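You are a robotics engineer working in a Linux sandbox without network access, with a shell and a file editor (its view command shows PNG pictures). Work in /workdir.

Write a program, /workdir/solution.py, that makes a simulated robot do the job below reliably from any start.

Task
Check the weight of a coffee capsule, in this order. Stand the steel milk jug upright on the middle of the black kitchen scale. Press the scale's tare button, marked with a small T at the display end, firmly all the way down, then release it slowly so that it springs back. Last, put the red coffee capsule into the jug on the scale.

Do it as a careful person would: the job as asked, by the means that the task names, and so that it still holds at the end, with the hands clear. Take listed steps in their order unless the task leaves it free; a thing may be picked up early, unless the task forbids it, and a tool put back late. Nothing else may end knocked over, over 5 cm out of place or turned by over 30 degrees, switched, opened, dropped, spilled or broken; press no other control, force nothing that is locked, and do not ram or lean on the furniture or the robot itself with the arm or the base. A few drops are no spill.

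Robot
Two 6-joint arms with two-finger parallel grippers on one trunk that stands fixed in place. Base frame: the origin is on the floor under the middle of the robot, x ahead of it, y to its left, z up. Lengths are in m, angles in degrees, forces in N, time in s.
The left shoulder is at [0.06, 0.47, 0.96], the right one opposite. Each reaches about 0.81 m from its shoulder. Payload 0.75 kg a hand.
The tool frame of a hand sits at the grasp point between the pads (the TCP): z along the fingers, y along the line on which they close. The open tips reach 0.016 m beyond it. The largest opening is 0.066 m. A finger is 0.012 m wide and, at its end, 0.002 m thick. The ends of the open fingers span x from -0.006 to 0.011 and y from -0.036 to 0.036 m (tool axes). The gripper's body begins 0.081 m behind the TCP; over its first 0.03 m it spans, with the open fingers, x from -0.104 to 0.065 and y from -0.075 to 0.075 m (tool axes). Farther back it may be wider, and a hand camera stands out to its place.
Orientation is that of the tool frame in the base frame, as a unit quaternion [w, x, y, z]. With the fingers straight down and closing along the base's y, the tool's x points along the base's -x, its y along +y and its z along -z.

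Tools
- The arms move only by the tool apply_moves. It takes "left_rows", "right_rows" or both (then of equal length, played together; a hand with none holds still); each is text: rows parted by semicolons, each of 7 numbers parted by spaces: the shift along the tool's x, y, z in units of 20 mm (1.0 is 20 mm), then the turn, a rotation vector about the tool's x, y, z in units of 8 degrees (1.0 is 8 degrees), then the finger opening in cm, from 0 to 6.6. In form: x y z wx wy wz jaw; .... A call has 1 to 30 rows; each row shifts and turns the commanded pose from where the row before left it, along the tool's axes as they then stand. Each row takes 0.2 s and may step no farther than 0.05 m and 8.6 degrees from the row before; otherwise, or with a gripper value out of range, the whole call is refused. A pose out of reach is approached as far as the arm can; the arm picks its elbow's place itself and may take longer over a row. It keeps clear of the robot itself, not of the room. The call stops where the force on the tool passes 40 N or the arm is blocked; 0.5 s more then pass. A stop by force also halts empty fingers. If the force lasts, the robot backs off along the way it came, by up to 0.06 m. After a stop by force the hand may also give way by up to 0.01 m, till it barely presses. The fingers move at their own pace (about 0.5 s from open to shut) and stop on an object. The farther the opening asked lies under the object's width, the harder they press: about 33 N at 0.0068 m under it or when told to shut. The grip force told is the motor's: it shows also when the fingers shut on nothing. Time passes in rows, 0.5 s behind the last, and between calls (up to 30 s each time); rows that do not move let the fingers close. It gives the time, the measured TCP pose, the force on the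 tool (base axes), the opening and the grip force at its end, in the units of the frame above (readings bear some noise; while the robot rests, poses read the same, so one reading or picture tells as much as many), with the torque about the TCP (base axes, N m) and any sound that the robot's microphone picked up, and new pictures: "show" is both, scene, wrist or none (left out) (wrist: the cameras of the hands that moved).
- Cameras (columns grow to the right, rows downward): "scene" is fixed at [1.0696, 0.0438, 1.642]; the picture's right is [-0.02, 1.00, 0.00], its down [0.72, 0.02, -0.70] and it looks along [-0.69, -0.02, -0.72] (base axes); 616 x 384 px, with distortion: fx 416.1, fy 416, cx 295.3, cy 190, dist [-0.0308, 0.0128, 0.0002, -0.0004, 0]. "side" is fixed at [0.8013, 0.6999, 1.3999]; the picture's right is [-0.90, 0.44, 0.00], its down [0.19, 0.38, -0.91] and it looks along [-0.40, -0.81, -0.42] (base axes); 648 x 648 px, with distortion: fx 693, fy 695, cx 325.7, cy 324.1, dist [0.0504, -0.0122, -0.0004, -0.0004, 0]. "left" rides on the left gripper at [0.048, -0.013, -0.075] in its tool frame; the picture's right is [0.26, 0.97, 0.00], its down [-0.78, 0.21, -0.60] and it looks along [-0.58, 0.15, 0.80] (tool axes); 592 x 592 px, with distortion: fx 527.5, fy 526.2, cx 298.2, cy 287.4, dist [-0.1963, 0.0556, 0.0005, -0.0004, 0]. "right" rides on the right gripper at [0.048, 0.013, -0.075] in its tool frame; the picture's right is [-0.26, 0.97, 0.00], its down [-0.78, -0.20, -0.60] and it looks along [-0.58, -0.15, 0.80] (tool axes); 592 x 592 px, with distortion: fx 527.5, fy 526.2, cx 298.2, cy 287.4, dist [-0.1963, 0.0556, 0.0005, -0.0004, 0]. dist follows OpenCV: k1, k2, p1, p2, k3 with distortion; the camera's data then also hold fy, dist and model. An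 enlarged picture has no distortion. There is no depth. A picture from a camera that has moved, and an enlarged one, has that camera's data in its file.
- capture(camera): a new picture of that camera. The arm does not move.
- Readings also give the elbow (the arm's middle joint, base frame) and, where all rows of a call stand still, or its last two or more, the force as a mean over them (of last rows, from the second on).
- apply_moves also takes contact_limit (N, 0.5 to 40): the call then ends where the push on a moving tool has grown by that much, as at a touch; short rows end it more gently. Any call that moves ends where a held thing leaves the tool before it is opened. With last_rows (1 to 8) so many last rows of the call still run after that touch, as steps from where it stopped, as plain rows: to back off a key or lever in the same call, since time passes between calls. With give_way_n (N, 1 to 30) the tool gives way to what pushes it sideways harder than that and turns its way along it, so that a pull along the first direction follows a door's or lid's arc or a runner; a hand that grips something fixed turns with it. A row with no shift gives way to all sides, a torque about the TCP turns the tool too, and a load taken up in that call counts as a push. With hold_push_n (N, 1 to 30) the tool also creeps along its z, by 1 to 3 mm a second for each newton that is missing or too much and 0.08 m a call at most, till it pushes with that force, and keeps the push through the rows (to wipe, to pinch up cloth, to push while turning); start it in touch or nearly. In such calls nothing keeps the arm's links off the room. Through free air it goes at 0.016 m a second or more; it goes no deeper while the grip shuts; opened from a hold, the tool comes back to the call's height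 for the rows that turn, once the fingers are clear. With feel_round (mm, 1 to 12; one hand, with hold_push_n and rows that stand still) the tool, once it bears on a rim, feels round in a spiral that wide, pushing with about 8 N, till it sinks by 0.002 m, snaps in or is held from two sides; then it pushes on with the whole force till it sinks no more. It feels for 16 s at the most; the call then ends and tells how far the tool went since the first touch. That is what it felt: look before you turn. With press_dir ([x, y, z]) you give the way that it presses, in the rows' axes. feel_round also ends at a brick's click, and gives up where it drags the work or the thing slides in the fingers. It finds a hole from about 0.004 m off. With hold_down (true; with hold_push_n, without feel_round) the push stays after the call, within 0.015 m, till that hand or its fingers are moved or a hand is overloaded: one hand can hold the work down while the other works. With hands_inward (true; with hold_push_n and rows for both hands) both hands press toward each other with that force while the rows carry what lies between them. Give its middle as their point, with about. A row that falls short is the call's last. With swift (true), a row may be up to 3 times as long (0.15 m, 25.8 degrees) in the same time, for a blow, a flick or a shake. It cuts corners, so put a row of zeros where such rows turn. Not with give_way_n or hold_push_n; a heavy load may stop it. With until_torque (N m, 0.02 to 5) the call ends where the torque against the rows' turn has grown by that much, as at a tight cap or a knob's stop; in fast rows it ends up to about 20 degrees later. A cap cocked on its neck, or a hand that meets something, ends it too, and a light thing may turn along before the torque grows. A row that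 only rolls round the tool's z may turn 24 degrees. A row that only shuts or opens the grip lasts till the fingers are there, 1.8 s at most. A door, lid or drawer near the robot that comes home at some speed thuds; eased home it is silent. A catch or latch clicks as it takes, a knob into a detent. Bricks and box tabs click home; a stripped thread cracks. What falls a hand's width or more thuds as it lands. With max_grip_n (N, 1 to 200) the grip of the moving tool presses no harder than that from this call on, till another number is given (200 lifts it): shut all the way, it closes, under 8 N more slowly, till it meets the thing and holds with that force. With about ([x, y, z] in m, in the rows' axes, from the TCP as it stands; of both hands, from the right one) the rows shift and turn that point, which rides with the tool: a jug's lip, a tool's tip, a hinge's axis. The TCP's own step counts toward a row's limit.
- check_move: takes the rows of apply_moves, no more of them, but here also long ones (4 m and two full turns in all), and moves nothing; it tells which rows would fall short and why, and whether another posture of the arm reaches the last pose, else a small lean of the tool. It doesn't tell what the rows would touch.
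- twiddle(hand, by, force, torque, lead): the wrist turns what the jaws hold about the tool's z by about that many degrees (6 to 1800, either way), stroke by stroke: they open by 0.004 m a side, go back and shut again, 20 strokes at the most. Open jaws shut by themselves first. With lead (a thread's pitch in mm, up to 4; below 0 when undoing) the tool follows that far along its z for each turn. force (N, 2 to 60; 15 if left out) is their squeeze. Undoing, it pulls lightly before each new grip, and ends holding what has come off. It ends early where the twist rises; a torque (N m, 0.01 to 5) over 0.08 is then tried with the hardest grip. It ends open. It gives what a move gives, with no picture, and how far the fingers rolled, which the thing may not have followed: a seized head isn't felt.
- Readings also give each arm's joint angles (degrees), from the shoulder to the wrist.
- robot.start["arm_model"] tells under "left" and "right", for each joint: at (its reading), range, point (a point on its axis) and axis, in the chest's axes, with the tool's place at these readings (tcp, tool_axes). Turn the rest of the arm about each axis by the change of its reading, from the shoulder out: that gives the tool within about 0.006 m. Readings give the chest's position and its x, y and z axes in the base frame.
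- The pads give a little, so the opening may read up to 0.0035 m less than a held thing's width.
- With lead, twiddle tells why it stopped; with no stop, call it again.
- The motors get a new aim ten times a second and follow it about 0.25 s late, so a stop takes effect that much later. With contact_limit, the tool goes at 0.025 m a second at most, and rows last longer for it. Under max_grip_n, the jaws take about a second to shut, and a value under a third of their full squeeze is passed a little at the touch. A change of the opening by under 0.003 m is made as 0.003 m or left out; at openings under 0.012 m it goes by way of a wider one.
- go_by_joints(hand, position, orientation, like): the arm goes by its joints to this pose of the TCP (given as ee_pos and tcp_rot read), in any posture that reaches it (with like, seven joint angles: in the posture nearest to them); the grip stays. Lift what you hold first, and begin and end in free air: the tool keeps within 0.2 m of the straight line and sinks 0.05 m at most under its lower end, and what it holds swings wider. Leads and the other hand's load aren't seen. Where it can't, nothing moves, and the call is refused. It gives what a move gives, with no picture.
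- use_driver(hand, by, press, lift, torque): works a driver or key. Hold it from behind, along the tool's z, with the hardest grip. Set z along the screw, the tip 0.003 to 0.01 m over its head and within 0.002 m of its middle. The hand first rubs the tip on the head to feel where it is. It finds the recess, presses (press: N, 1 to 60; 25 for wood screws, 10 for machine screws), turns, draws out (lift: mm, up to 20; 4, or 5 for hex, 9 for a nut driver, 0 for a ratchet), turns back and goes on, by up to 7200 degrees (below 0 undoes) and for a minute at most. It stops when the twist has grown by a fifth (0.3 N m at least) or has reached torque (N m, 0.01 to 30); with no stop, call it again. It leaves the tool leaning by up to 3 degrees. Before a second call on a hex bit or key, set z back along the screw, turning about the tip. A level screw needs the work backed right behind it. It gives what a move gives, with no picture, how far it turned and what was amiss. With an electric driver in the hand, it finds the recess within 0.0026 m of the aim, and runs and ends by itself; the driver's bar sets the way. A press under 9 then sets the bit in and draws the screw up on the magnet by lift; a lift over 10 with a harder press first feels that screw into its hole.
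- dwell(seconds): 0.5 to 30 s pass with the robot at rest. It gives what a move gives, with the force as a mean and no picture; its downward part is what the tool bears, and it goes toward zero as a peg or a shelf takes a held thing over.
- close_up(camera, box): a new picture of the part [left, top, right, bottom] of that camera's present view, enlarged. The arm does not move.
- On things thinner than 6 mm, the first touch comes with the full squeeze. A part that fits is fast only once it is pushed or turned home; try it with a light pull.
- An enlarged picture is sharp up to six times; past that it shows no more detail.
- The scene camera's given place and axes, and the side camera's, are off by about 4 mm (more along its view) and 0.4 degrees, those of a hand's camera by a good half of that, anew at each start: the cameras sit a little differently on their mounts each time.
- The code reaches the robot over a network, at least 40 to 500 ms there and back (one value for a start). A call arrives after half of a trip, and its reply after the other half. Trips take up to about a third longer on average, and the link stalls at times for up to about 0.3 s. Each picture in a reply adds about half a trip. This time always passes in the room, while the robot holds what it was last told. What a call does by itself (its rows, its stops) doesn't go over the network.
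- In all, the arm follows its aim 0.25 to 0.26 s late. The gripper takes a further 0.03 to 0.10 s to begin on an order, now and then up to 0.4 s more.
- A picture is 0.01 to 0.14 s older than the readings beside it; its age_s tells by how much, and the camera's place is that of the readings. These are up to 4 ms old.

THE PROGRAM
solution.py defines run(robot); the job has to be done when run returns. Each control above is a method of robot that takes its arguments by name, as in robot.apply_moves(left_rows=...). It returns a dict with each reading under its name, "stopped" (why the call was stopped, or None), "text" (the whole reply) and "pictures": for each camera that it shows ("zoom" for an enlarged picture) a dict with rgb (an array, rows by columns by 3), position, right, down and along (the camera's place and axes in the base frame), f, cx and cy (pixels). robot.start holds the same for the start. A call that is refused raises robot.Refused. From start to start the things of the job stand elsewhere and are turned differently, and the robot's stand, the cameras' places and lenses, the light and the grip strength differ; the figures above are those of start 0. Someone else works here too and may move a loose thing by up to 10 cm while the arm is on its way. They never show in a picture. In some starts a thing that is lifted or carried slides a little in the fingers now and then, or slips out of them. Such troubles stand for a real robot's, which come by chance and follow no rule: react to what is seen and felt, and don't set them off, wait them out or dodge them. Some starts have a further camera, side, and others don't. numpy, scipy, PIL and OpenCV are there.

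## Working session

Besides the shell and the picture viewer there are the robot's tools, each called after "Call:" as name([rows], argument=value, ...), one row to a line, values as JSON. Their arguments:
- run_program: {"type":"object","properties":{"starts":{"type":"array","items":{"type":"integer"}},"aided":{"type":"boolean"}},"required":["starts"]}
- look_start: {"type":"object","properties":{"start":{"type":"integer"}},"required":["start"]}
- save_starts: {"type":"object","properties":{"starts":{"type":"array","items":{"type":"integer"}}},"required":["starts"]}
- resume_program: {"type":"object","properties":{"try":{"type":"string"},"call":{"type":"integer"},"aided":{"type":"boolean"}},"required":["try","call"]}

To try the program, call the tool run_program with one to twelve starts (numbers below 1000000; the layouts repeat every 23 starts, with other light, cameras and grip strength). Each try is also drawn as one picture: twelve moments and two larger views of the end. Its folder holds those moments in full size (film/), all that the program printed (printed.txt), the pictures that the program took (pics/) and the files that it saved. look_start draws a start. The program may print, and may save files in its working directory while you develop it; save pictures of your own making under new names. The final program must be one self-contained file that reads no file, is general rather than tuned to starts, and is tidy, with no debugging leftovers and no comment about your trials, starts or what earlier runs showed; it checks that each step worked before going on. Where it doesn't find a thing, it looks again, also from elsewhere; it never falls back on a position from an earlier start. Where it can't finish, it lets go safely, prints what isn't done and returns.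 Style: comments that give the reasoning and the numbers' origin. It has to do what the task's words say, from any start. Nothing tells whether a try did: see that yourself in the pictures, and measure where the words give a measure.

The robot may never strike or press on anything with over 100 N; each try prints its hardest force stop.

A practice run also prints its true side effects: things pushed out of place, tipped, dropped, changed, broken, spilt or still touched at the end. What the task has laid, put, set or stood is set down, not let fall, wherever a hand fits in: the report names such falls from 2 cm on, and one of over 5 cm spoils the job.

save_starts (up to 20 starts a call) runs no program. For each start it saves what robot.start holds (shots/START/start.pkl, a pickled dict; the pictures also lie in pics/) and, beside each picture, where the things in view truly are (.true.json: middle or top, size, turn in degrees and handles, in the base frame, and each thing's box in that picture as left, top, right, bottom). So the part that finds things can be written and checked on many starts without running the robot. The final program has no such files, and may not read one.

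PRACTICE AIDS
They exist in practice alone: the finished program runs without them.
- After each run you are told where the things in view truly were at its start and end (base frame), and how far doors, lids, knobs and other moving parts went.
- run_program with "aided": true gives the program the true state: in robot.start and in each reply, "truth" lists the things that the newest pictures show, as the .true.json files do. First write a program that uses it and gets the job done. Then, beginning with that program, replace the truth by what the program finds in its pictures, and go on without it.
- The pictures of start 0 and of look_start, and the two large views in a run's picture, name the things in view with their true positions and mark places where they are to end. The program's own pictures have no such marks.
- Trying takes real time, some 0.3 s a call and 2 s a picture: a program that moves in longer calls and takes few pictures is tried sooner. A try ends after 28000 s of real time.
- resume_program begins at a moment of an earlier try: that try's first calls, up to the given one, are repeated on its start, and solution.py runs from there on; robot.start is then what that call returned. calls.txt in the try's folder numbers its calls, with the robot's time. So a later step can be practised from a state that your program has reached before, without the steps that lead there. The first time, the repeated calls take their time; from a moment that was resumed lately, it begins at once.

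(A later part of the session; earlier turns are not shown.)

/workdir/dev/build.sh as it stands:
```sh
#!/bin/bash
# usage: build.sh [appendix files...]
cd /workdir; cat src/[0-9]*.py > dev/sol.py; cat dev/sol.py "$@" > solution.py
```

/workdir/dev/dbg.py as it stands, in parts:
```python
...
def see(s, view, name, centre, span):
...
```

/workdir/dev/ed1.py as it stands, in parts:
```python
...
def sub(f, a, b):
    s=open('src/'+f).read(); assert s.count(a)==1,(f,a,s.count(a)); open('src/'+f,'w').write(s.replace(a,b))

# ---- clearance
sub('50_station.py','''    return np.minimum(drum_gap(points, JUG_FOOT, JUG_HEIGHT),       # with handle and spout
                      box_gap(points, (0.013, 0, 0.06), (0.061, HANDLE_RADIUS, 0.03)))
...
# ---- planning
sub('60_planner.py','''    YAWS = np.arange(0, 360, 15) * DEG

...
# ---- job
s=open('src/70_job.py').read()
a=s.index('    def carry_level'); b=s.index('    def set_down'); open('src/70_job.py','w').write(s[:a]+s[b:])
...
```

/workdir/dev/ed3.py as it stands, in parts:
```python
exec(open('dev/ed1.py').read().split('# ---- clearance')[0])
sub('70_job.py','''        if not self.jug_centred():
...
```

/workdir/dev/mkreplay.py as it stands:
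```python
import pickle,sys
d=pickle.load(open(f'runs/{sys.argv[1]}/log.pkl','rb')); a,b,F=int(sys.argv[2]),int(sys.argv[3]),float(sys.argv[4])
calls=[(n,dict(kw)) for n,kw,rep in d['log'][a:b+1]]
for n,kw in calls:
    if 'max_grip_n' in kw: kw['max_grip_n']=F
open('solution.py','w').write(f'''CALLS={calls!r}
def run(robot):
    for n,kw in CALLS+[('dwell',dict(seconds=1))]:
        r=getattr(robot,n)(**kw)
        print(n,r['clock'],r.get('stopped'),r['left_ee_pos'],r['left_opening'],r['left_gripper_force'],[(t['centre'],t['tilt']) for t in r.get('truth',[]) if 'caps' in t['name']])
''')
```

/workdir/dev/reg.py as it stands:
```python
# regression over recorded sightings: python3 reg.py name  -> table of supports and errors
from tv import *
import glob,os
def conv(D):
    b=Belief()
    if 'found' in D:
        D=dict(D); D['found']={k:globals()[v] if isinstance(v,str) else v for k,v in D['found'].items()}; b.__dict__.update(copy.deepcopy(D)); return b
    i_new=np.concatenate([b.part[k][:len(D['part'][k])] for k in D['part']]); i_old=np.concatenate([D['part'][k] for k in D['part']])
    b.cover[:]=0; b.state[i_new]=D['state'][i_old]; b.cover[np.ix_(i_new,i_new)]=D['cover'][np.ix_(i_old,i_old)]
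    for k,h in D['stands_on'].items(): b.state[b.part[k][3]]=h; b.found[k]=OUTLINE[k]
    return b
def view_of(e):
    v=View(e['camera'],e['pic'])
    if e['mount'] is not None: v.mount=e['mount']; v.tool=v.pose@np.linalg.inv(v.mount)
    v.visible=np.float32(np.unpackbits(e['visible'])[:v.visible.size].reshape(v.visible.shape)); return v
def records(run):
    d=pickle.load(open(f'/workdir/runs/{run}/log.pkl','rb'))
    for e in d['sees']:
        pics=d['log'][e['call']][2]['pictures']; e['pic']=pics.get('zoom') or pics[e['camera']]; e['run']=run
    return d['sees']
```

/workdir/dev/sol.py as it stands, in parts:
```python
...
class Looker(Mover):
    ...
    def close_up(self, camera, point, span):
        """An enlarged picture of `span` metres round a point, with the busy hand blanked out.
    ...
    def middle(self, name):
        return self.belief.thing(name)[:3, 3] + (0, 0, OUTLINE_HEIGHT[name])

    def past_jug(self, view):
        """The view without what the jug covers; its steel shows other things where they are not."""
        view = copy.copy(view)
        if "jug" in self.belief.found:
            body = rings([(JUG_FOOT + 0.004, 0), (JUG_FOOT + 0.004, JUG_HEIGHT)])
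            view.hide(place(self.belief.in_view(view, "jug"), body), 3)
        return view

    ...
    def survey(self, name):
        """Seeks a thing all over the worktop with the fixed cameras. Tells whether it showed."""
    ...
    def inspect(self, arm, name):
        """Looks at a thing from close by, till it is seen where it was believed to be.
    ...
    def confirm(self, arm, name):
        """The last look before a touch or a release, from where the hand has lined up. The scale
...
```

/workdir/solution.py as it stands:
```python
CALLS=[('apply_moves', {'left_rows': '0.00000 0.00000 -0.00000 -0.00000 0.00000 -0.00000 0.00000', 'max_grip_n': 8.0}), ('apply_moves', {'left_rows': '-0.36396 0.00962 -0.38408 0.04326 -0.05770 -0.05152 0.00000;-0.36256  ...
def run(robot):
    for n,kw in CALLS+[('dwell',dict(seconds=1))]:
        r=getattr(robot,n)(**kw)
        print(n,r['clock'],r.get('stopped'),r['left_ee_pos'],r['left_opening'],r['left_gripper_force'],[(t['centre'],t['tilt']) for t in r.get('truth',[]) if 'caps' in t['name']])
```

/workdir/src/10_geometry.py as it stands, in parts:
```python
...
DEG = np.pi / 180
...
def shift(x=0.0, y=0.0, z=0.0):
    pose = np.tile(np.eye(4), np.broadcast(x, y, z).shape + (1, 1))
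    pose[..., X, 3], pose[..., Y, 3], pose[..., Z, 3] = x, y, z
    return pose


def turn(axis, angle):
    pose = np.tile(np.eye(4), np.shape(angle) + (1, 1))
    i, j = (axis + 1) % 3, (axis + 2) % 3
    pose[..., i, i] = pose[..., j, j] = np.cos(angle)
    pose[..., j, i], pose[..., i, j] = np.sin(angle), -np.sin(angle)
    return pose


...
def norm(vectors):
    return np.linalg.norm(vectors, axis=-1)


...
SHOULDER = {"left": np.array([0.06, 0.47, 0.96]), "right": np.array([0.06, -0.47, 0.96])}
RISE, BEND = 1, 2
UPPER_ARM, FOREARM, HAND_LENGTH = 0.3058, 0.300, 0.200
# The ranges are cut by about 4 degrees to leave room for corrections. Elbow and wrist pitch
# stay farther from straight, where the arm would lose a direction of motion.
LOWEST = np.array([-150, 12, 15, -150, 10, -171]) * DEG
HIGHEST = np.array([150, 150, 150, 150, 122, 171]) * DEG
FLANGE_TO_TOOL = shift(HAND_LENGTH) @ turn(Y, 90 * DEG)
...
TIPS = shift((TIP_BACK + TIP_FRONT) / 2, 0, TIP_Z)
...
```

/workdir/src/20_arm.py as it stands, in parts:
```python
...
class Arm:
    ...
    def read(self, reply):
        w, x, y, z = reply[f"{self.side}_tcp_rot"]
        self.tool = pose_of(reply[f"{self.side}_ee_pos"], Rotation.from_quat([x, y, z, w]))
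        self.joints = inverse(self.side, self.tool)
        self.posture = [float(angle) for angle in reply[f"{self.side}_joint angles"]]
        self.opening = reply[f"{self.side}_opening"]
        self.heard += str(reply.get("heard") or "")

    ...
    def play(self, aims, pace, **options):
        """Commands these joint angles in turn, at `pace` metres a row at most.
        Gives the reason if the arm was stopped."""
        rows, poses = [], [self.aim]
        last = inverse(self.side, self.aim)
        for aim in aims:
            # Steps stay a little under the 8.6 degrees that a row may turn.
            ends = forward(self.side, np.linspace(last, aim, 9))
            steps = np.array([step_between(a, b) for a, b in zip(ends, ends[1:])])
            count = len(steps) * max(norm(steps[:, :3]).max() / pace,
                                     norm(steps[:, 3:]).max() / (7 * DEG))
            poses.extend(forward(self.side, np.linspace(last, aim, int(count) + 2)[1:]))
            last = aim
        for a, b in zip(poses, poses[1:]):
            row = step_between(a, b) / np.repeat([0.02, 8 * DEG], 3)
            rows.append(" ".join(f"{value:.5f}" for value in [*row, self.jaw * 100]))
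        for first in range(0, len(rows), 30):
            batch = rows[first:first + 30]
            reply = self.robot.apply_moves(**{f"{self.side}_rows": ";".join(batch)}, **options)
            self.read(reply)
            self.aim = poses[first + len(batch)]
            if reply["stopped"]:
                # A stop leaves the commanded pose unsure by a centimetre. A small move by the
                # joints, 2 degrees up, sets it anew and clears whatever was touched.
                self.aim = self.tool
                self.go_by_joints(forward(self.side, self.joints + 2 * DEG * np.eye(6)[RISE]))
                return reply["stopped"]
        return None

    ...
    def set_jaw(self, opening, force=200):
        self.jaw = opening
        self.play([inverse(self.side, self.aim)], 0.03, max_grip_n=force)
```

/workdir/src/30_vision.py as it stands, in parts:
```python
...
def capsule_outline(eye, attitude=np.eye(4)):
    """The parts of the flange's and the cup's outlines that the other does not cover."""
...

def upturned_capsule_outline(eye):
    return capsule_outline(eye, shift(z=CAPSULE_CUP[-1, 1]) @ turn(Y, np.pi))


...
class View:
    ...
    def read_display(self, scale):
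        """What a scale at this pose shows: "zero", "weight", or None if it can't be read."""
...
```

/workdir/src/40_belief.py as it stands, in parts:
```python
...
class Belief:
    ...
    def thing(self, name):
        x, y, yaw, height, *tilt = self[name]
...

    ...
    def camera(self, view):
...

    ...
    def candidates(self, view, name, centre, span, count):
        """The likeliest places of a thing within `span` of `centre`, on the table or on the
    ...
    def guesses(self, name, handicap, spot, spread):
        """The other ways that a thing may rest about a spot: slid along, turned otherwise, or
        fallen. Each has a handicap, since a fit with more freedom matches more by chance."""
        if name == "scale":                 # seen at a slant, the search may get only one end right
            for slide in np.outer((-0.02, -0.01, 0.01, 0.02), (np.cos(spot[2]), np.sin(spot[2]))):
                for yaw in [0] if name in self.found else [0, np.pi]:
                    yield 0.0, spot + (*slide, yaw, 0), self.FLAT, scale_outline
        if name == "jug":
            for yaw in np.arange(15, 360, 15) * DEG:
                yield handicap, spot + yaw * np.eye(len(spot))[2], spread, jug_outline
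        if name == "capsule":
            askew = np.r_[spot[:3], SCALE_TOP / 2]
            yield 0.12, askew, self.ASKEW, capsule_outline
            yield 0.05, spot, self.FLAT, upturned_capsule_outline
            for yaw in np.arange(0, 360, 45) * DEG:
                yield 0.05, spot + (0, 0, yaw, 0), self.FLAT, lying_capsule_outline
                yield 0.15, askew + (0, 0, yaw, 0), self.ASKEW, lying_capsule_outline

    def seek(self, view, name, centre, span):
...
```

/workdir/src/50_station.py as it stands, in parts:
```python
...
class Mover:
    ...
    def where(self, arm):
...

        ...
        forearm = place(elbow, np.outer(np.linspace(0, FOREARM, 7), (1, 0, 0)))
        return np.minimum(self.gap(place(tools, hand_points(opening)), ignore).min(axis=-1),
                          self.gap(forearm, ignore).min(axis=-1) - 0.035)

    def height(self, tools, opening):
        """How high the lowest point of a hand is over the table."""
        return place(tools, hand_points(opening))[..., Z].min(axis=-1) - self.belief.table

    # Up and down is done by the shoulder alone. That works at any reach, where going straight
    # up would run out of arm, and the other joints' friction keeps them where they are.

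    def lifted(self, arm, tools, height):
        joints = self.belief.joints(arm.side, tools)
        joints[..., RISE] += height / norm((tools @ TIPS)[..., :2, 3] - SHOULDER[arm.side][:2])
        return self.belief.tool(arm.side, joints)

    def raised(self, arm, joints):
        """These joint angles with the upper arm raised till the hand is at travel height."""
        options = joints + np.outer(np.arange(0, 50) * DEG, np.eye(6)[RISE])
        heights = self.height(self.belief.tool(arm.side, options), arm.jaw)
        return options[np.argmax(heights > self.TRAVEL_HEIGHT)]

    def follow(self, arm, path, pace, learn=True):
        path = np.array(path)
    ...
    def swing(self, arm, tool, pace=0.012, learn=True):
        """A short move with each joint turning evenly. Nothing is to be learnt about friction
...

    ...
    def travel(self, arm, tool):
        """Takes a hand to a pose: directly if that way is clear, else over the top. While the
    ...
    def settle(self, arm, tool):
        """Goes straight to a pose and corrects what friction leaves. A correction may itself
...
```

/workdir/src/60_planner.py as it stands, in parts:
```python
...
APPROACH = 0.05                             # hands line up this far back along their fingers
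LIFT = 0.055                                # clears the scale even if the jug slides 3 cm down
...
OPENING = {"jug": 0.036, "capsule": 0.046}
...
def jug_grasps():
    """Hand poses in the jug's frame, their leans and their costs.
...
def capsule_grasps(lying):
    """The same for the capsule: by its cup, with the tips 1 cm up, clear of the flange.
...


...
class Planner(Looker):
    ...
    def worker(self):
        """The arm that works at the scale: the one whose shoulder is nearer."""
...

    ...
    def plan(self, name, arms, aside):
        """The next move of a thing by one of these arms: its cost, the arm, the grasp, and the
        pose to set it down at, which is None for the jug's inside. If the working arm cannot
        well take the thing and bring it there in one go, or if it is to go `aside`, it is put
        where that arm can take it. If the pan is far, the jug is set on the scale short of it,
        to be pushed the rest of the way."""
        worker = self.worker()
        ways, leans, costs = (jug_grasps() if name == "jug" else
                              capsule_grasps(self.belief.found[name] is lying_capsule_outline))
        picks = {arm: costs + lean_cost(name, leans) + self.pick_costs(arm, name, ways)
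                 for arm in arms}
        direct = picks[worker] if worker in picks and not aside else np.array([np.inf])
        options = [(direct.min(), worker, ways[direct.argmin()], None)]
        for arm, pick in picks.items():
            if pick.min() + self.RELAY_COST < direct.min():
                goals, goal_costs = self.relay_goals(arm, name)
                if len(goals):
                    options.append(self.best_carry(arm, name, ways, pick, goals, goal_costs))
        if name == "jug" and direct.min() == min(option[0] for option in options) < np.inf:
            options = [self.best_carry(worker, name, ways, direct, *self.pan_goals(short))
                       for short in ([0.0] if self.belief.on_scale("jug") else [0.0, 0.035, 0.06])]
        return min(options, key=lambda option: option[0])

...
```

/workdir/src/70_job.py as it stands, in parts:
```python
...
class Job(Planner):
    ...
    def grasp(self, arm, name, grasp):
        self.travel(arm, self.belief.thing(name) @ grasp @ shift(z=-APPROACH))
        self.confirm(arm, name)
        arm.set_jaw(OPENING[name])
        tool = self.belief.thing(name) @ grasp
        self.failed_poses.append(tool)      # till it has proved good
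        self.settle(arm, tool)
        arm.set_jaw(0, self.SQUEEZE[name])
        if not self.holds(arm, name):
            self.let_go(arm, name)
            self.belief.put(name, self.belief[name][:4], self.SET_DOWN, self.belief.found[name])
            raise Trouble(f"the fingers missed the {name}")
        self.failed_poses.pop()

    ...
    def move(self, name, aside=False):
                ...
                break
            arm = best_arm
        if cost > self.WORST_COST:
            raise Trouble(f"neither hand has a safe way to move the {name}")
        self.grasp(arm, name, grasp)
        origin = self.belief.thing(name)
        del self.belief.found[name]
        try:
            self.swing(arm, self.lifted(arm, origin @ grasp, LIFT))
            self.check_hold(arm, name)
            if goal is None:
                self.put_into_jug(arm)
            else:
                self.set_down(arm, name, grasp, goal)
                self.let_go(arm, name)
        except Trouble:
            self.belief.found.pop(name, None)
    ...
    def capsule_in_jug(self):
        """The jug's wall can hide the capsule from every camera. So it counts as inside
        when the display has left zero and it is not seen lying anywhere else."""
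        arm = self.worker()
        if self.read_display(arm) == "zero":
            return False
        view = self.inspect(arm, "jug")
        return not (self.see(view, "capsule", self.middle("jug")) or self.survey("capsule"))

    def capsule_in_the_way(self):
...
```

```bash
cd /workdir && grep -n -E "#6[0-9]|#7[0-5]|GRASP|PLAN " runs/032_start240/debug.txt | cut -c1-200 | tail -30; python3 dev/mkreplay.py 032_start240 68 70 4; cut -c1-1500 solution.py
```

```text
4:PLAN #10 jug c0.7 left lean20 bend59 roll-62 gap 48 -> [555.3 187.6 906.7] yaw 135
10:PLAN #14 jug c0.3 left lean20 bend53 roll-73 gap 48 -> [559.6 184.1 911.6] yaw 135
16:PLAN #20 jug c0.7 left lean20 bend60 roll-46 gap 48 -> [559.5 184.  911.6] yaw 135
21:PLAN #24 jug c0.3 left lean20 bend60 roll-46 gap 48 -> [559.5 183.6 911.7] yaw 135
25:GRASP #29 jug opening 3.2
52:PLAN #55 capsule c3.5 left lean50 bend42 roll-77 gap 3 -> jug
54:PLAN #58 capsule c4.9 left lean40 bend47 roll-44 gap 0 -> jug
56: #60 SEE left jug there 0.69/1.0  chg [0.2 0.1 0.1] err [-3.6  3.3  3.3] (0.963, 0) table 896.2
57:  #61 t111 left to [526.  67. 969.] miss [ 0.4  0.7 -0.2] bend 33 open 65.8 F [-10.5, 11.1, -1.0]
58: #62 SEE left capsule there 0.82/1.0  chg [-0.7  0.5 -0.3] err [-2.7  2.5  4.7] (0.913, 0) table 895.9
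59:PLAN #62 capsule c3.7 left lean45 bend38 roll-70 gap 3 -> jug
60:  #63 t113 left to [547.  51. 946.] miss [-2.6  3.5 -9.9] bend 45 open 65.8 F [3.4, -5.2, 4.3]
61: #64 SEE left capsule there 0.62/1.0 0.67/1.0 0.21/1.0 ..22 max 0.67/1.0  chg [-0.7  0.2 -0.3] err [-3.4  2.7  4.5] (0.913, 0) table 896.4
62:  #66 t118 left to [581.  53. 910.] miss [-0.9  2.2 -2.5] bend 39 open 45.8 F [-18.5, 19.2, -0.2]
63:  #67 t119 left to [581.  53. 910.] miss [ 0.4  0.1 -0.9] bend 38 open 45.8 F [-18.9, 21.6, -1.1]
64:GRASP #68 capsule opening 27.3
65:  #69 t123 left to [583.  52. 965.] miss [-1.6  2.1 -9.6] bend 40 open 27.3 F [5.1, -4.8, -6.3]
66:PLAN_DROP #69 lean25 bend52 roll-2
69:  #71 t126 left to [ 575.   61. 1070.] miss [-0.9 -0.   2.4] bend 39 open 0.0 F [13.4, -15.5, 5.0]
71:  #72 t127 left to [ 574.   61. 1072.] miss [-0.6 -0.3  6.8] bend 38 open 0.0 F [-6.4, 7.7, -7.7]
72:  #73 t131 left to [ 407.  196. 1025.] miss [ 1.1 -2.8  1.6] bend 60 open 0.0 F [-7.4, 5.8, -3.5]
73: #75 SEE left scale there 0.85/0.7  chg [ 0.1  0.2 -0. ] err [-3.9  3.5  0.3]  table 896.4
74:READ_DISPLAY #75 zero
79:PLAN #83 none
95:PLAN #100 none
111:PLAN #117 none
127:PLAN #134 none
143:PLAN #151 none
159:PLAN #168 none
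CALLS=[('apply_moves', {'left_rows': '0.00000 0.00000 -0.00000 -0.00000 0.00000 -0.00000 0.00000', 'max_grip_n': 4.0}), ('apply_moves', {'left_rows': '-0.36396 0.00962 -0.38408 0.04326 -0.05770 -0.05152 0.00000;-0.36256 0.01179 -0.38407 0.04325 -0.05762 -0.05163 0.00000;-0.39172 -0.05035 -0.38439 0.07441 -0.07592 -0.06523 0.00000;-0.39185 -0.05050 -0.38408 0.07440 -0.07589 -0.06526 0.00000;-0.39199 -0.05064 -0.38376 0.07440 -0.07586 -0.06529 0.00000;-0.39212 -0.05079 -0.38345 0.07439 -0.07583 -0.06532 0.00000;-0.39225 -0.05093 -0.38313 0.07439 -0.07580 -0.06535 0.00000'}), ('apply_moves', {'left_rows': '-0.80206 -0.09555 -0.77267 0.14458 -0.14604 -0.13154 0.00000;-0.80216 -0.09542 -0.77259 0.14455 -0.14605 -0.13157 0.00000;-0.80226 -0.09529 -0.77250 0.14452 -0.14605 -0.13159 0.00000;-0.80236 -0.09515 -0.77242 0.14449 -0.14606 -0.13162 0.00000;-0.80246 -0.09502 -0.77233 0.14446 -0.14607 -0.13164 0.00000'})]
def run(robot):
    for n,kw in CALLS+[('dwell',dict(seconds=1))]:
        r=getattr(robot,n)(**kw)
        print(n,r['clock'],r.get('stopped'),r['left_ee_pos'],r['left_opening'],r['left_gripper_force'],[(t['centre'],t['tilt']) for t in r.get('truth',[]) if 'caps' in t['name']])
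```

Call:
resume_program(try="032_start240", call=67, aided=true)

```text
start 240: the program ran to its end; ended at 127 s after 4 calls; force stops 0; side effects: capsule is still touched; picture: runs/034_start240/film.png
truly, at the start (base frame, m): milk pitcher middle [0.361, 0.011, 0.945], turned 167.0 degrees; kitchen scale pan top [0.562, 0.18, 0.918], turned -90.0 degrees; kitchen scale tare button middle [0.458, 0.125, 0.919], slid to -0.0 (shut 0.0, open 0.002); coffee capsule middle [0.58, 0.056, 0.913], turned -58.0 degrees; kitchen scale middle [0.544, 0.18, 0.909], turned -90.0 degrees
truly, at the end (base frame, m): milk pitcher middle [0.553, 0.194, 0.963], turned 136.0 degrees; kitchen scale pan top [0.562, 0.18, 0.918], turned -90.0 degrees; kitchen scale tare button middle [0.458, 0.125, 0.919], slid to -0.0 (shut 0.0, open 0.002); coffee capsule middle [0.572, 0.062, 1.072], turned -58.0 degrees; kitchen scale middle [0.544, 0.18, 0.909], turned -90.0 degrees; saucer middle [0.554, -0.12, 0.91], turned -90.0 degrees; teaspoon middle [0.67, -0.28, 0.907], turned -6.0 degrees; server lid middle [0.983, 0.083, 1.017], turned -86.0 degrees; coffee server middle [0.982, 0.094, 0.96], turned -86.0 degrees
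truly, parts that move: kitchen scale tare button slides from 0 (shut) to 2 (open) mm: -0 at the start, -0 to -0 on the way, -0 at the end
apply_moves 121.6 None [0.5735, 0.0533, 0.9228] 0.0276 3.6 [([0.58, 0.056, 0.914], 0)]
apply_moves 123.8 None [0.5724, 0.0542, 0.9733] 0.0276 4.2 [([0.579, 0.057, 0.963], 4)]
apply_moves 125.5 None [0.5639, 0.0615, 1.0803] 0.0276 3.9 [([0.572, 0.063, 1.07], 14)]
dwell 127.2 None [0.5638, 0.0615, 1.082] 0.0276 3.6 [([0.572, 0.062, 1.072], 14)]
```

```bash
cd /workdir && python3 dev/mkreplay.py 032_start240 68 70 6
```

```text
(no output)
```

Call:
resume_program(try="032_start240", call=67, aided=true)

```text
start 240: the program ran to its end; ended at 127 s after 4 calls; force stops 0; side effects: capsule is still touched; picture: runs/035_start240/film.png
truly, at the start (base frame, m): milk pitcher middle [0.361, 0.011, 0.945], turned 167.0 degrees; kitchen scale pan top [0.562, 0.18, 0.918], turned -90.0 degrees; kitchen scale tare button middle [0.458, 0.125, 0.919], slid to -0.0 (shut 0.0, open 0.002); coffee capsule middle [0.58, 0.056, 0.913], turned -58.0 degrees; kitchen scale middle [0.544, 0.18, 0.909], turned -90.0 degrees
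truly, at the end (base frame, m): milk pitcher middle [0.553, 0.194, 0.963], turned 136.0 degrees; kitchen scale pan top [0.562, 0.18, 0.918], turned -90.0 degrees; kitchen scale tare button middle [0.458, 0.125, 0.919], slid to -0.0 (shut 0.0, open 0.002); coffee capsule middle [0.572, 0.062, 1.07], turned -58.0 degrees; kitchen scale middle [0.544, 0.18, 0.909], turned -90.0 degrees; saucer middle [0.554, -0.12, 0.91], turned -90.0 degrees; teaspoon middle [0.67, -0.28, 0.907], turned -6.0 degrees; server lid middle [0.983, 0.083, 1.017], turned -86.0 degrees; coffee server middle [0.982, 0.094, 0.96], turned -86.0 degrees
truly, parts that move: kitchen scale tare button slides from 0 (shut) to 2 (open) mm: -0 at the start, -0 to -0 on the way, -0 at the end
apply_moves 121.1 None [0.5735, 0.0532, 0.9227] 0.0273 6.8 [([0.58, 0.056, 0.913], 0)]
apply_moves 123.2 None [0.5724, 0.0546, 0.9711] 0.0273 7.4 [([0.579, 0.057, 0.961], 4)]
apply_moves 124.9 None [0.5633, 0.0617, 1.0811] 0.0269 5.0 [([0.572, 0.062, 1.069], 13)]
dwell 126.7 None [0.5633, 0.0617, 1.0823] 0.0269 4.7 [([0.572, 0.062, 1.07], 13)]
```

```bash
cd /workdir && cat dev/rs.py; grep -E "SEE.*capsule|TROUBLE|PLAN " runs/032_start237/debug.txt | cut -c1-190 | sed -n '5,50p'; echo; grep -n -E "SEE|TROUBLE|READ_D|DROP" runs/032_start238/debug.txt | tail -14 | cut -c1-190; cat runs/032_start238/printed.txt
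```

```text
# replay SEE calls: python3 dev/rs.py out cols size run:call[,call] ...
from reg import *
if __name__=='__main__':
    ims=[]
    for a in sys.argv[4:]:
        run,calls=a.split(':'); R=records(run)
        for c in map(int,calls.split(',')):
            for e in R:
                if e['call']==c:
                    v,b=view_of(e),conv(e['pre']); FITS.clear(); r=b.see(v,e['name'],e['centre'],e['span']); print(run,c,e['name'],e['ok'],'now',r,FITS[:6])
                    im=draw(v,b,[e['name']]); cv2.putText(im,f'{run} {c} {r}',(10,25),0,.8,(0,255,255),2); ims.append(im)
    mont(ims,int(sys.argv[2]),int(sys.argv[3]),sys.argv[1])
PLAN #27 jug c2.9 left lean40 bend35 roll-20 gap 49 -> [629.3 118.6 916.1] yaw 150
PLAN #32 jug c2.5 left lean40 bend35 roll-20 gap 49 -> [629.7 117.9 915.8] yaw 150
PLAN #67 capsule c0.6 left lean15 bend46 roll-37 gap 18 -> jug
 #71 SEE left capsule there 0.17/1.0 0.87/1.0 0.89/1.0  chg [-4.7 11.7  5.5] err [-0.1  0.6  2.1] (0.913, 0) table 898.8
PLAN #71 capsule c0.2 left lean15 bend51 roll-43 gap 24 -> jug
 #73 SEE left capsule there 0.96/1.0  chg [-0.1 -0.   0.1] err [-0.2  0.6  2.1] (0.913, 0) table 898.7
TROUBLE the left arm stopped in row 4 (left hand): the held thing left the tool; the commanded pose is now the measured one
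 #88 SEE scene capsule moved 0.62/1.0 0.00/0.0 0.10/1.0 ..22 max 0.85/1.0 capsu z11 tilt1 chg [33.2 15.8  2.3] err [  4.9 -11.7   4.4] (0.913, 0) table 898.7
PLAN #90 capsule c3.9 left lean45 bend69 roll-84 gap 3 -> jug
 #94 SEE left capsule there 0.11/1.0 0.91/1.0 0.89/1.0  chg [-4.7 13.1 -6.4] err [ 0.2  1.4 -2. ] (0.913, 0) table 898.8
PLAN #94 capsule c1.5 left lean21 bend57 roll-49 gap 9 -> jug
 #96 SEE left capsule there 0.90/1.0  chg [ 0.  -0.1 -0.1] err [ 0.2  1.2 -2.1] (0.913, 0) table 898.5
TROUBLE the left arm stopped in row 2 (left hand): the held thing left the tool; the commanded pose is now the measured one
 #110 SEE scene capsule None 0.27/1.0 0.19/1.0 0.00/0.0 ..21 max 0.39/1.0  chg [0. 0. 0.] err [-2.9 -0.8 -2. ] (0.923, 58) table 898.5
 #111 SEE scene capsule None 0.27/1.0 0.21/1.0 0.10/1.0 ..21 max 0.38/1.0  chg [0. 0. 0.] err [-2.9 -0.8 -2. ] (0.923, 58) table 898.5
 #112 SEE scene capsule None 0.29/1.0 0.13/1.0 0.00/0.0 ..21 max 0.40/1.0  chg [0. 0. 0.] err [-2.9 -0.8 -2. ] (0.923, 58) table 898.5
 #114 SEE side capsule None 0.21/1.0 0.12/1.0 0.13/1.0  chg [0. 0. 0.] err [-2.9 -0.8 -2. ] (0.923, 58) table 898.5
 #115 SEE side capsule None 0.21/1.0 0.17/1.0  chg [0. 0. 0.] err [-2.9 -0.8 -2. ] (0.923, 58) table 898.5
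 #116 SEE side capsule None 0.21/1.0 0.12/1.0  chg [0. 0. 0.] err [-2.9 -0.8 -2. ] (0.923, 58) table 898.5
 #118 SEE left capsule moved 0.49/1.0 0.62/1.0 0.39/1.0 ..19 max 0.69/1.0 lying z0 tilt0 chg [ 17.4  -4.  -36. ] err [ 14.5  -4.8 -38. ] (0.923, 58) table 898.6
PLAN #121 capsule c9.8 left lean20 bend48 roll-51 gap -2 -> jug
 #125 SEE left capsule None 0.40/1.0 0.26/1.0 0.45/1.0 ..21 max 0.67/1.0  chg [0. 0. 0.] err [ 14.7  -4.7 -38. ] (0.923, 58) table 898.7
 #127 SEE left capsule there 0.60/1.0 0.41/1.0 0.57/1.0 ..21 max 0.73/1.0  chg [-0.5  0.   0.1] err [ 14.3  -4.7 -37.9] (0.923, 58) table 898.9
 #129 SEE left capsule None 0.38/1.0 0.33/1.0 0.50/1.0 ..21 max 0.52/1.0  chg [0. 0. 0.] err [ 14.3  -4.7 -37.9] (0.923, 58) table 898.9
 #131 SEE left capsule there 0.65/1.0 0.37/1.0 0.53/1.0 ..21 max 0.73/1.0  chg [-0.1  0.   0. ] err [ 14.2  -4.7 -37.9] (0.923, 58) table 899.0
 #133 SEE left capsule None 0.44/1.0 0.26/1.0 0.45/1.0 ..21 max 0.52/1.0  chg [0. 0. 0.] err [ 14.2  -4.7 -37.9] (0.923, 58) table 899.0
 #135 SEE left capsule there 0.62/1.0 0.37/1.0 0.59/1.0 ..20 max 0.69/1.0  chg [-0.1  0.  -0.1] err [ 14.1  -4.7 -38. ] (0.923, 58) table 899.1
TROUBLE the hand's camera does not find the capsule where it was thought to be
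 #141 SEE scene capsule None 0.33/1.0 0.13/1.0 0.00/0.0 ..21 max 0.39/1.0  chg [0. 0. 0.] err [ 13.8  -4.7 -38. ] (0.923, 58) table 899.2
 #143 SEE side capsule None 0.21/1.0 0.12/1.0  chg [0. 0. 0.] err [ 13.8  -4.7 -38. ] (0.923, 58) table 899.2
 #145 SEE left capsule None 0.36/0.9 0.62/0.9 0.40/1.0 ..19 max 0.70/0.9  chg [0. 0. 0.] err [ 13.8  -4.7 -38. ] (0.923, 58) table 899.2
 #147 SEE left capsule moved 0.58/1.0 0.23/1.0 0.65/1.0 ..20 max 0.78/1.0 lying z11 tilt2 chg [-5.4  4.6 -0.5] err [  8.4  -0.1 -38.5] (0.923, 58) table 899.2
PLAN #150 capsule c4.8 left lean14 bend48 roll-14 gap 0 -> jug
 #154 SEE left capsule there 0.56/1.0 0.28/1.0 0.13/1.0 ..21 max 0.65/1.0  chg [ 0.1 -0.9 -0.6] err [  8.7  -1.  -39.1] (0.923, 58) table 899.4
PLAN #154 capsule c4.4 left lean19 bend56 roll-15 gap 0 -> jug
 #156 SEE left capsule None 0.48/1.0 0.27/1.0 0.00/0.0 ..21 max 0.59/1.0  chg [0. 0. 0.] err [  8.7  -1.  -39.1] (0.923, 58) table 899.4
 #157 SEE scene capsule None 0.19/1.0 0.38/1.0 0.31/1.0 ..23 max 0.40/0.8  chg [0. 0. 0.] err [  8.7  -1.  -39.1] (0.923, 58) table 899.4
TROUBLE the capsule is no longer in front of the hand
 #163 SEE scene capsule None 0.31/1.0 0.19/1.0 0.10/1.0 ..21 max 0.39/1.0  chg [0. 0. 0.] err [  8.6  -1.  -39.1] (0.923, 58) table 899.3
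 #165 SEE side capsule None 0.21/1.0 0.00/0.0  chg [0. 0. 0.] err [  8.6  -1.  -39.1] (0.923, 58) table 899.3
 #167 SEE left capsule None 0.49/0.9 0.53/0.9 0.41/0.9 ..19 max 0.69/0.9  chg [0. 0. 0.] err [  8.6  -1.  -39.1] (0.923, 58) table 899.3
 #169 SEE left capsule moved 0.60/1.0 0.21/1.0 0.65/1.0 ..20 max 0.84/1.0 lying z11 tilt2 chg [-0.4  0.6  1.1] err [  8.3  -0.3 -38. ] (0.923, 58) table 899.4
PLAN #172 capsule c4.8 left lean13 bend47 roll-15 gap 0 -> jug
 #176 SEE left capsule None 0.52/1.0 0.28/1.0 0.49/1.0 ..20 max 0.62/1.0  chg [0. 0. 0.] err [  8.3  -0.4 -38. ] (0.923, 58) table 899.4
 #178 SEE left capsule there 0.71/1.0  chg [ 1.3 -1.2 -1. ] err [  9.6  -1.6 -39. ] (0.923, 58) table 899.4
 #180 SEE left capsule None 0.52/1.0 0.31/1.0 0.45/1.0 ..20 max 0.62/1.0  chg [0. 0. 0.] err [  9.6  -1.6 -39. ] (0.923, 58) table 899.4

39:READ_DISPLAY #45 zero
44: #51 SEE left jug there 0.79/1.0  chg [ 0.1 -0.2 -0.4] err [ 5.9  0.3 -1.8] (0.963, 0) table 899.1
46: #53 SEE left capsule there 0.69/1.0  chg [-0.4 -0.  -0.6] err [ 6.8  0.3 -1.2] (0.913, 0) table 899.3
49: #55 SEE left capsule moved 0.65/1.0 0.98/1.0 0.63/1.0 capsu z0 tilt0 chg [-3.9  1.2 -5.8] err [ 2.9  1.5 -7. ] (0.913, 0) table 899.4
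50:TROUBLE the capsule has been moved
55: #61 SEE left jug there 0.81/1.0  chg [ 0.3 -0.1 -0.2] err [ 6.3  0.8 -1.9] (0.963, 0) table 899.1
57: #63 SEE left capsule there 0.77/1.0  chg [ 1.  -0.4  2.4] err [ 4.4  0.8 -3.2] (0.913, 0) table 899.1
60: #65 SEE left capsule there 0.91/1.0  chg [-0.3  0.2 -1.2] err [ 4.1  1.  -4.4] (0.913, 0) table 899.2
67:PLAN_DROP #72 lean55 bend45 roll-4
75: #81 SEE left scale there 0.78/0.7 0.76/0.7 0.12/0.7 ..9 max 0.78/0.7  chg [ 0.1  0.1 -0. ] err [ 7.6  0.8 -0. ]  table 899.0
76:READ_DISPLAY #81 weight
78: #83 SEE left jug there 0.83/1.0  chg [ 0.2  0.  -0.1] err [ 6.4  0.8 -2.1] (0.963, 0) table 898.9
79: #83 SEE left capsule None 0.00/0.0 0.57/0.4  chg [0. 0. 0.] err [ -7.8 -83.9  -4.3] (0.931, 0) table 898.9
81: #86 SEE scene capsule None 0.26/0.7 0.17/0.7 0.53/0.8 ..19 max 0.55/0.7  chg [0. 0. 0.] err [ -7.8 -83.9  -4.3] (0.931, 0) table 898.9
Trouble: the capsule has been moved.
DROP at -83 60
Done.
```

```bash
cd /workdir && cp -r src dev/src_033 && cat > dev/ed4.py <<'EOF'
exec(open('dev/ed1.py').read().split('# ---- clearance')[0])
# propped capsule
sub('30_vision.py','''def upturned_capsule_outline(eye):''','''def propped_capsule_outline(eye):
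    """Halfway between standing and lying, as it may come to rest on the edge of something."""
    return capsule_outline(eye, shift(z=0.0138) @ turn(Y, 55 * DEG) @ shift(z=-0.013))


def upturned_capsule_outline(eye):''')
sub('40_belief.py','''                yield 0.15, askew + (0, 0, yaw, 0), self.ASKEW, lying_capsule_outline
''','''                for outline in lying_capsule_outline, propped_capsule_outline:
                    yield 0.15, askew + (0, 0, yaw, 0), self.ASKEW, outline
''')
sub('60_planner.py','''        ways, leans, costs = (jug_grasps() if name == "jug" else
                              capsule_grasps(self.belief.found[name] is lying_capsule_outline))
''','''        lying = self.belief.found[name] in (lying_capsule_outline, propped_capsule_outline)
        ways, leans, costs = jug_grasps() if name == "jug" else capsule_grasps(lying)
''')
# red patch on the scale
sub('70_job.py','''        """The jug's wall can hide the capsule from every camera. So it counts as inside
        when the display has left zero and it is not seen lying anywhere else."""
        arm = self.worker()
        if self.read_display(arm) == "zero":
            return False
        view = self.inspect(arm, "jug")
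        return not (self.see(view, "capsule", self.middle("jug")) or self.survey("capsule"))
''','''        """The jug's wall can hide the capsule from every camera. So it counts as inside when
        the display has left zero, it is not seen lying anywhere else, and no red shows on
        the scale, where the jug may hide too much of it for its outline to be known."""
        arm = self.worker()
        if self.read_display(arm) == "zero":
            return False
        views, jug = [self.inspect(arm, "jug")], self.middle("jug")
        if self.see(views[0], "capsule", jug) or self.survey("capsule"):
            return False
        views += [self.close_up(camera, jug, 0.2) for camera in self.fixed_views]
        for view in filter(None, views):
            for *spot, _, height in self.belief.candidates(self.past_jug(view), "capsule", jug,
                                                           0.15, 3):
                if height > 0:
                    self.lost_at["capsule"] = arm, spot
                    return False
        return True
''')
# up and down
sub('10_geometry.py','''RISE, BEND = 1, 2
''','''RISE, BEND = 1, 2
# Up and down is done by the shoulder. That works at any reach, where going straight up would run
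# out of arm. The elbow goes along by a tenth: were its friction to act the other way, the two
# together would read as a large force along a stretched arm.
UP = np.array([0, 1, -0.1, 0, 0, 0])
''')
sub('20_arm.py','''self.joints + 2 * DEG * np.eye(6)[RISE]''','''self.joints + 2 * DEG * UP''')
sub('50_station.py','''    # Up and down is done by the shoulder alone. That works at any reach, where going straight
    # up would run out of arm, and the other joints' friction keeps them where they are.

    def lifted(self, arm, tools, height):
        joints = self.belief.joints(arm.side, tools)
        joints[..., RISE] += height / norm((tools @ TIPS)[..., :2, 3] - SHOULDER[arm.side][:2])
        return self.belief.tool(arm.side, joints)
''','''    def lifted(self, arm, tools, height):
        """These poses, swung up by `height`; the elbow's share adds a twentieth to the lever."""
        lever = 1.05 * norm((tools @ TIPS)[..., None, :2, 3] - SHOULDER[arm.side][:2])
        return self.belief.tool(arm.side, self.belief.joints(arm.side, tools) + UP * height / lever)
''')
sub('50_station.py','''np.outer(np.arange(0, 50) * DEG, np.eye(6)[RISE])''','''np.outer(np.arange(0, 50) * DEG, UP)''')
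sub('50_station.py','''"""These joint angles with the upper arm raised till''','''"""These joint angles, swung up till''')
sub('70_job.py','''self.swing(arm, self.lifted(arm, origin @ grasp, LIFT))''','''self.swing(arm, self.lifted(arm, self.where(arm), LIFT))''')
sub('70_job.py','''        self.travel(arm, self.belief.thing(name) @ grasp @ shift(z=-APPROACH))
        self.confirm(arm, name)
        arm.set_jaw(OPENING[name])
        tool = self.belief.thing(name) @ grasp
        self.failed_poses.append(tool)      # till it has proved good
        self.settle(arm, tool)
''','''        tool = self.belief.thing(name) @ grasp
        self.failed_poses.append(tool)      # till it has proved good
        self.travel(arm, tool @ shift(z=-APPROACH))
        self.confirm(arm, name)
        arm.set_jaw(OPENING[name])
        self.settle(arm, self.belief.thing(name) @ grasp)
''')
EOF
python3 dev/ed4.py && dev/build.sh dev/dbg.py && cat dev/reg.py | head -60; PYTHONPATH=$PYTHONPATH:dev OMP_NUM_THREADS=1 timeout 400 python3 dev/rs.py dev/m0.png 4 400 032_start237:110,114,118,125,145,147,156,169
```

```text
# regression over recorded sightings: python3 reg.py name  -> table of supports and errors
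from tv import *
import glob,os
def conv(D):
    b=Belief()
    if 'found' in D:
        D=dict(D); D['found']={k:globals()[v] if isinstance(v,str) else v for k,v in D['found'].items()}; b.__dict__.update(copy.deepcopy(D)); return b
    i_new=np.concatenate([b.part[k][:len(D['part'][k])] for k in D['part']]); i_old=np.concatenate([D['part'][k] for k in D['part']])
    b.cover[:]=0; b.state[i_new]=D['state'][i_old]; b.cover[np.ix_(i_new,i_new)]=D['cover'][np.ix_(i_old,i_old)]
    for k,h in D['stands_on'].items(): b.state[b.part[k][3]]=h; b.found[k]=OUTLINE[k]
    return b
def view_of(e):
    v=View(e['camera'],e['pic'])
    if e['mount'] is not None: v.mount=e['mount']; v.tool=v.pose@np.linalg.inv(v.mount)
    v.visible=np.float32(np.unpackbits(e['visible'])[:v.visible.size].reshape(v.visible.shape)); return v
def records(run):
    d=pickle.load(open(f'/workdir/runs/{run}/log.pkl','rb'))
    for e in d['sees']:
        pics=d['log'][e['call']][2]['pictures']; e['pic']=pics.get('zoom') or pics[e['camera']]; e['run']=run
    return d['sees']
032_start237 110 capsule None now moved [(0.27, 1.0), (0.19, 1.0), (0.0, 0.0), (0.06, 1.0), (0.19, 1.0), (0.19, 1.0)]
032_start237 114 capsule None now None [(0.21, 1.0), (0.12, 1.0), (0.13, 1.0)]
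032_start237 118 capsule moved now moved [(0.49, 1.0), (0.62, 1.0), (0.39, 1.0), (0.31, 1.0), (0.38, 1.0), (0.46, 1.0)]
032_start237 125 capsule None now moved [(0.4, 1.0), (0.26, 1.0), (0.45, 1.0), (0.28, 1.0), (0.12, 1.0), (0.23, 1.0)]
032_start237 145 capsule None now moved [(0.36, 0.92), (0.62, 0.89), (0.4, 0.96), (0.39, 0.92), (0.5, 0.89), (0.3, 0.87)]
032_start237 147 capsule moved now moved [(0.58, 1.0), (0.23, 1.0), (0.65, 1.0), (0.5, 1.0), (0.4, 1.0), (0.57, 1.0)]
032_start237 156 capsule None now moved [(0.48, 1.0), (0.27, 1.0), (0.0, 0.0), (0.56, 1.0), (0.26, 1.0), (0.24, 1.0)]
032_start237 169 capsule moved now moved [(0.6, 1.0), (0.21, 1.0), (0.65, 1.0), (0.48, 1.0), (0.44, 1.0), (0.45, 1.0)]
```

View /workdir/dev/m0.png

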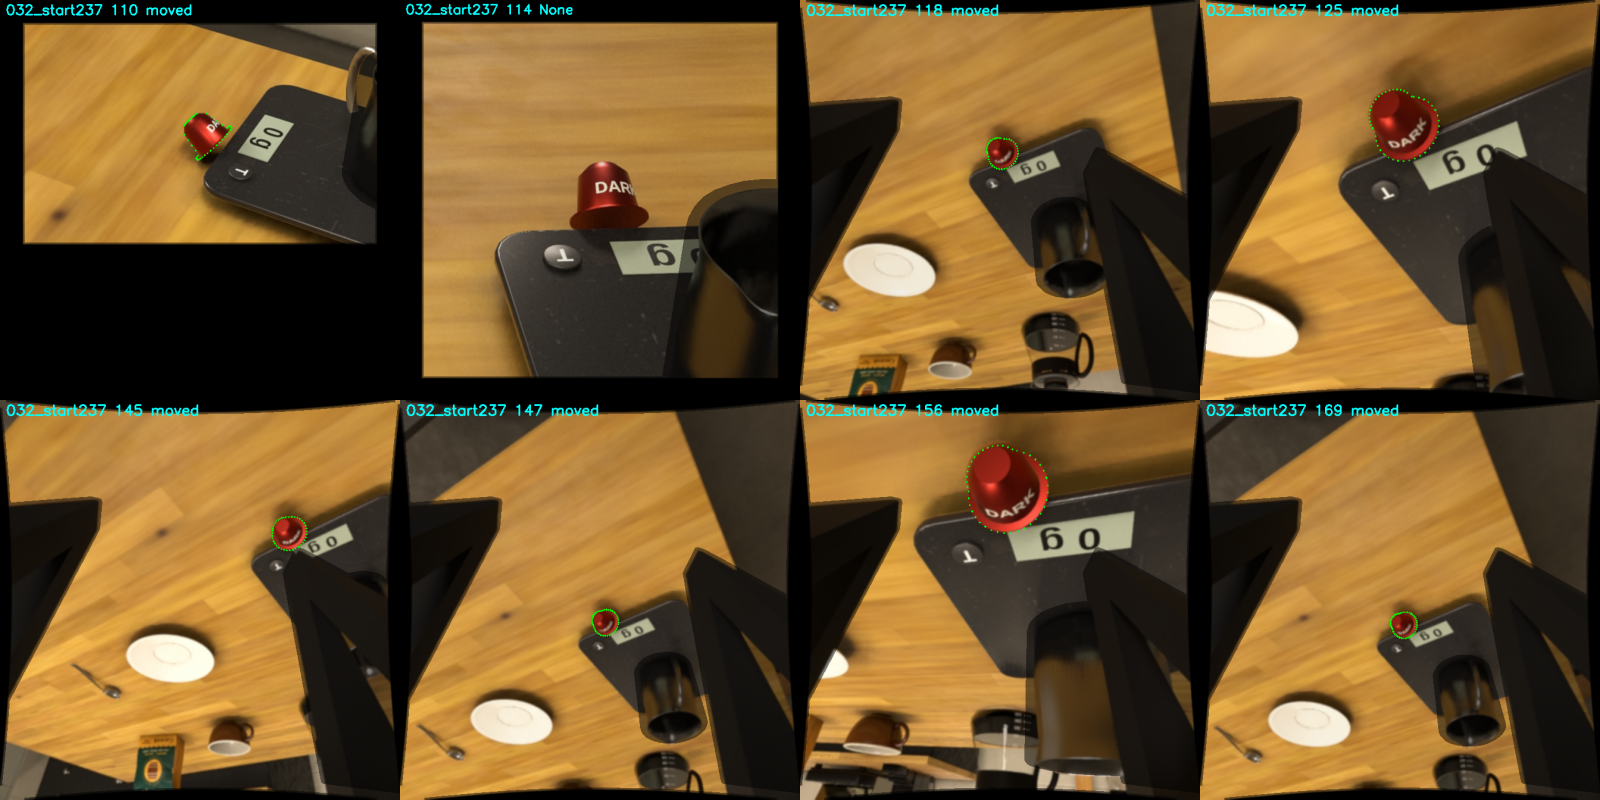

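```bash
cd /workdir && cat > dev/resume.py <<'EOF'


# ================= development only: begin in the middle of an earlier try
_run_resumed = run
def run(robot):
    class Wrapped:
        def __getattr__(s, n): return getattr(robot, n)
    w = Wrapped(); start = dict(robot.dwell(seconds=0.5)); pics = {}
    for cam in 'scene', 'side', 'left', 'right':
        try:
            rep = robot.capture(camera=cam); pics[cam] = rep['pictures'][cam]
            if cam == 'scene' and 'truth' in rep: start['truth'] = rep['truth']
        except Exception: pass
    start['pictures'] = pics; w.start = start
    _run_resumed(w)
EOF
dev/build.sh dev/dbg.py dev/resume.py; grep -n -E "#10[3-9]" runs/032_start237/debug.txt | cut -c1-160; sed -n 104,112p runs/032_start237/calls.txt | cut -c1-120
```

```text
96:  #103 t174 left to [ 475.   95. 1063.] miss [  6.   -5.3 -73.6] bend 57 open 0.0 F [9.6, -10.2, 2.3]
98:  #104 t176 left to [ 476.   96. 1058.] miss [-0.9  0.7 -2. ] bend 57 open 0.0 F [7.7, -8.6, -0.3]
99:  #105 t178 left to [ 469.  142. 1019.] miss [ 1.4 -1.  -0.2] bend 36 open 0.0 F [-21.9, 17.4, -11.7]
100: #107 SEE left scale there 0.78/0.7 0.71/0.7 0.24/0.7 ..9 max 0.78/0.7  chg [-0.  0. -0.] err [0.4 1.  0.1]  table 898.5
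101:READ_DISPLAY #107 zero
102:  #108 t185 left to [ 301.  470. 1151.] miss [-0.9 -0.4  3.2] bend 77 open 65.7 F [11.6, -1.1, 9.9]
104 175.7 s apply_moves
105 178.2 s apply_moves
106 180.4 s apply_moves
107 180.5 s capture
108 185.2 s apply_moves
109 185.4 s capture
110 185.7 s close_up
111 186.7 s close_up
112 187.7 s close_up
```

Call:
resume_program(try="032_start237", call=109, aided=true)

```text
start 237: the program ran to its end; ended at 289 s after 64 calls; force stops 0; side effects: none; picture: runs/036_start237/film.png
truly, at the start (base frame, m): milk pitcher middle [0.362, -0.122, 0.945], turned 136.0 degrees; kitchen scale pan top [0.628, 0.117, 0.918], turned -90.0 degrees; kitchen scale tare button middle [0.524, 0.062, 0.919], slid to -0.0 (shut 0.0, open 0.002); coffee capsule middle [0.45, 0.063, 0.913], turned 159.0 degrees; teaspoon middle [0.62, -0.38, 0.907], turned -6.0 degrees; kitchen scale middle [0.61, 0.117, 0.909], turned -90.0 degrees
truly, at the end (base frame, m): milk pitcher middle [0.617, 0.128, 0.963], turned 149.0 degrees; kitchen scale pan top [0.628, 0.117, 0.918], turned -90.0 degrees; kitchen scale tare button middle [0.524, 0.062, 0.919], slid to -0.0 (shut 0.0, open 0.002); teaspoon middle [0.62, -0.38, 0.907], turned -6.0 degrees
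truly, parts that move: kitchen scale tare button slides from 0 (shut) to 2 (open) mm: -0 at the start, -0 to 2 on the way, -0 at the end
Done.
```

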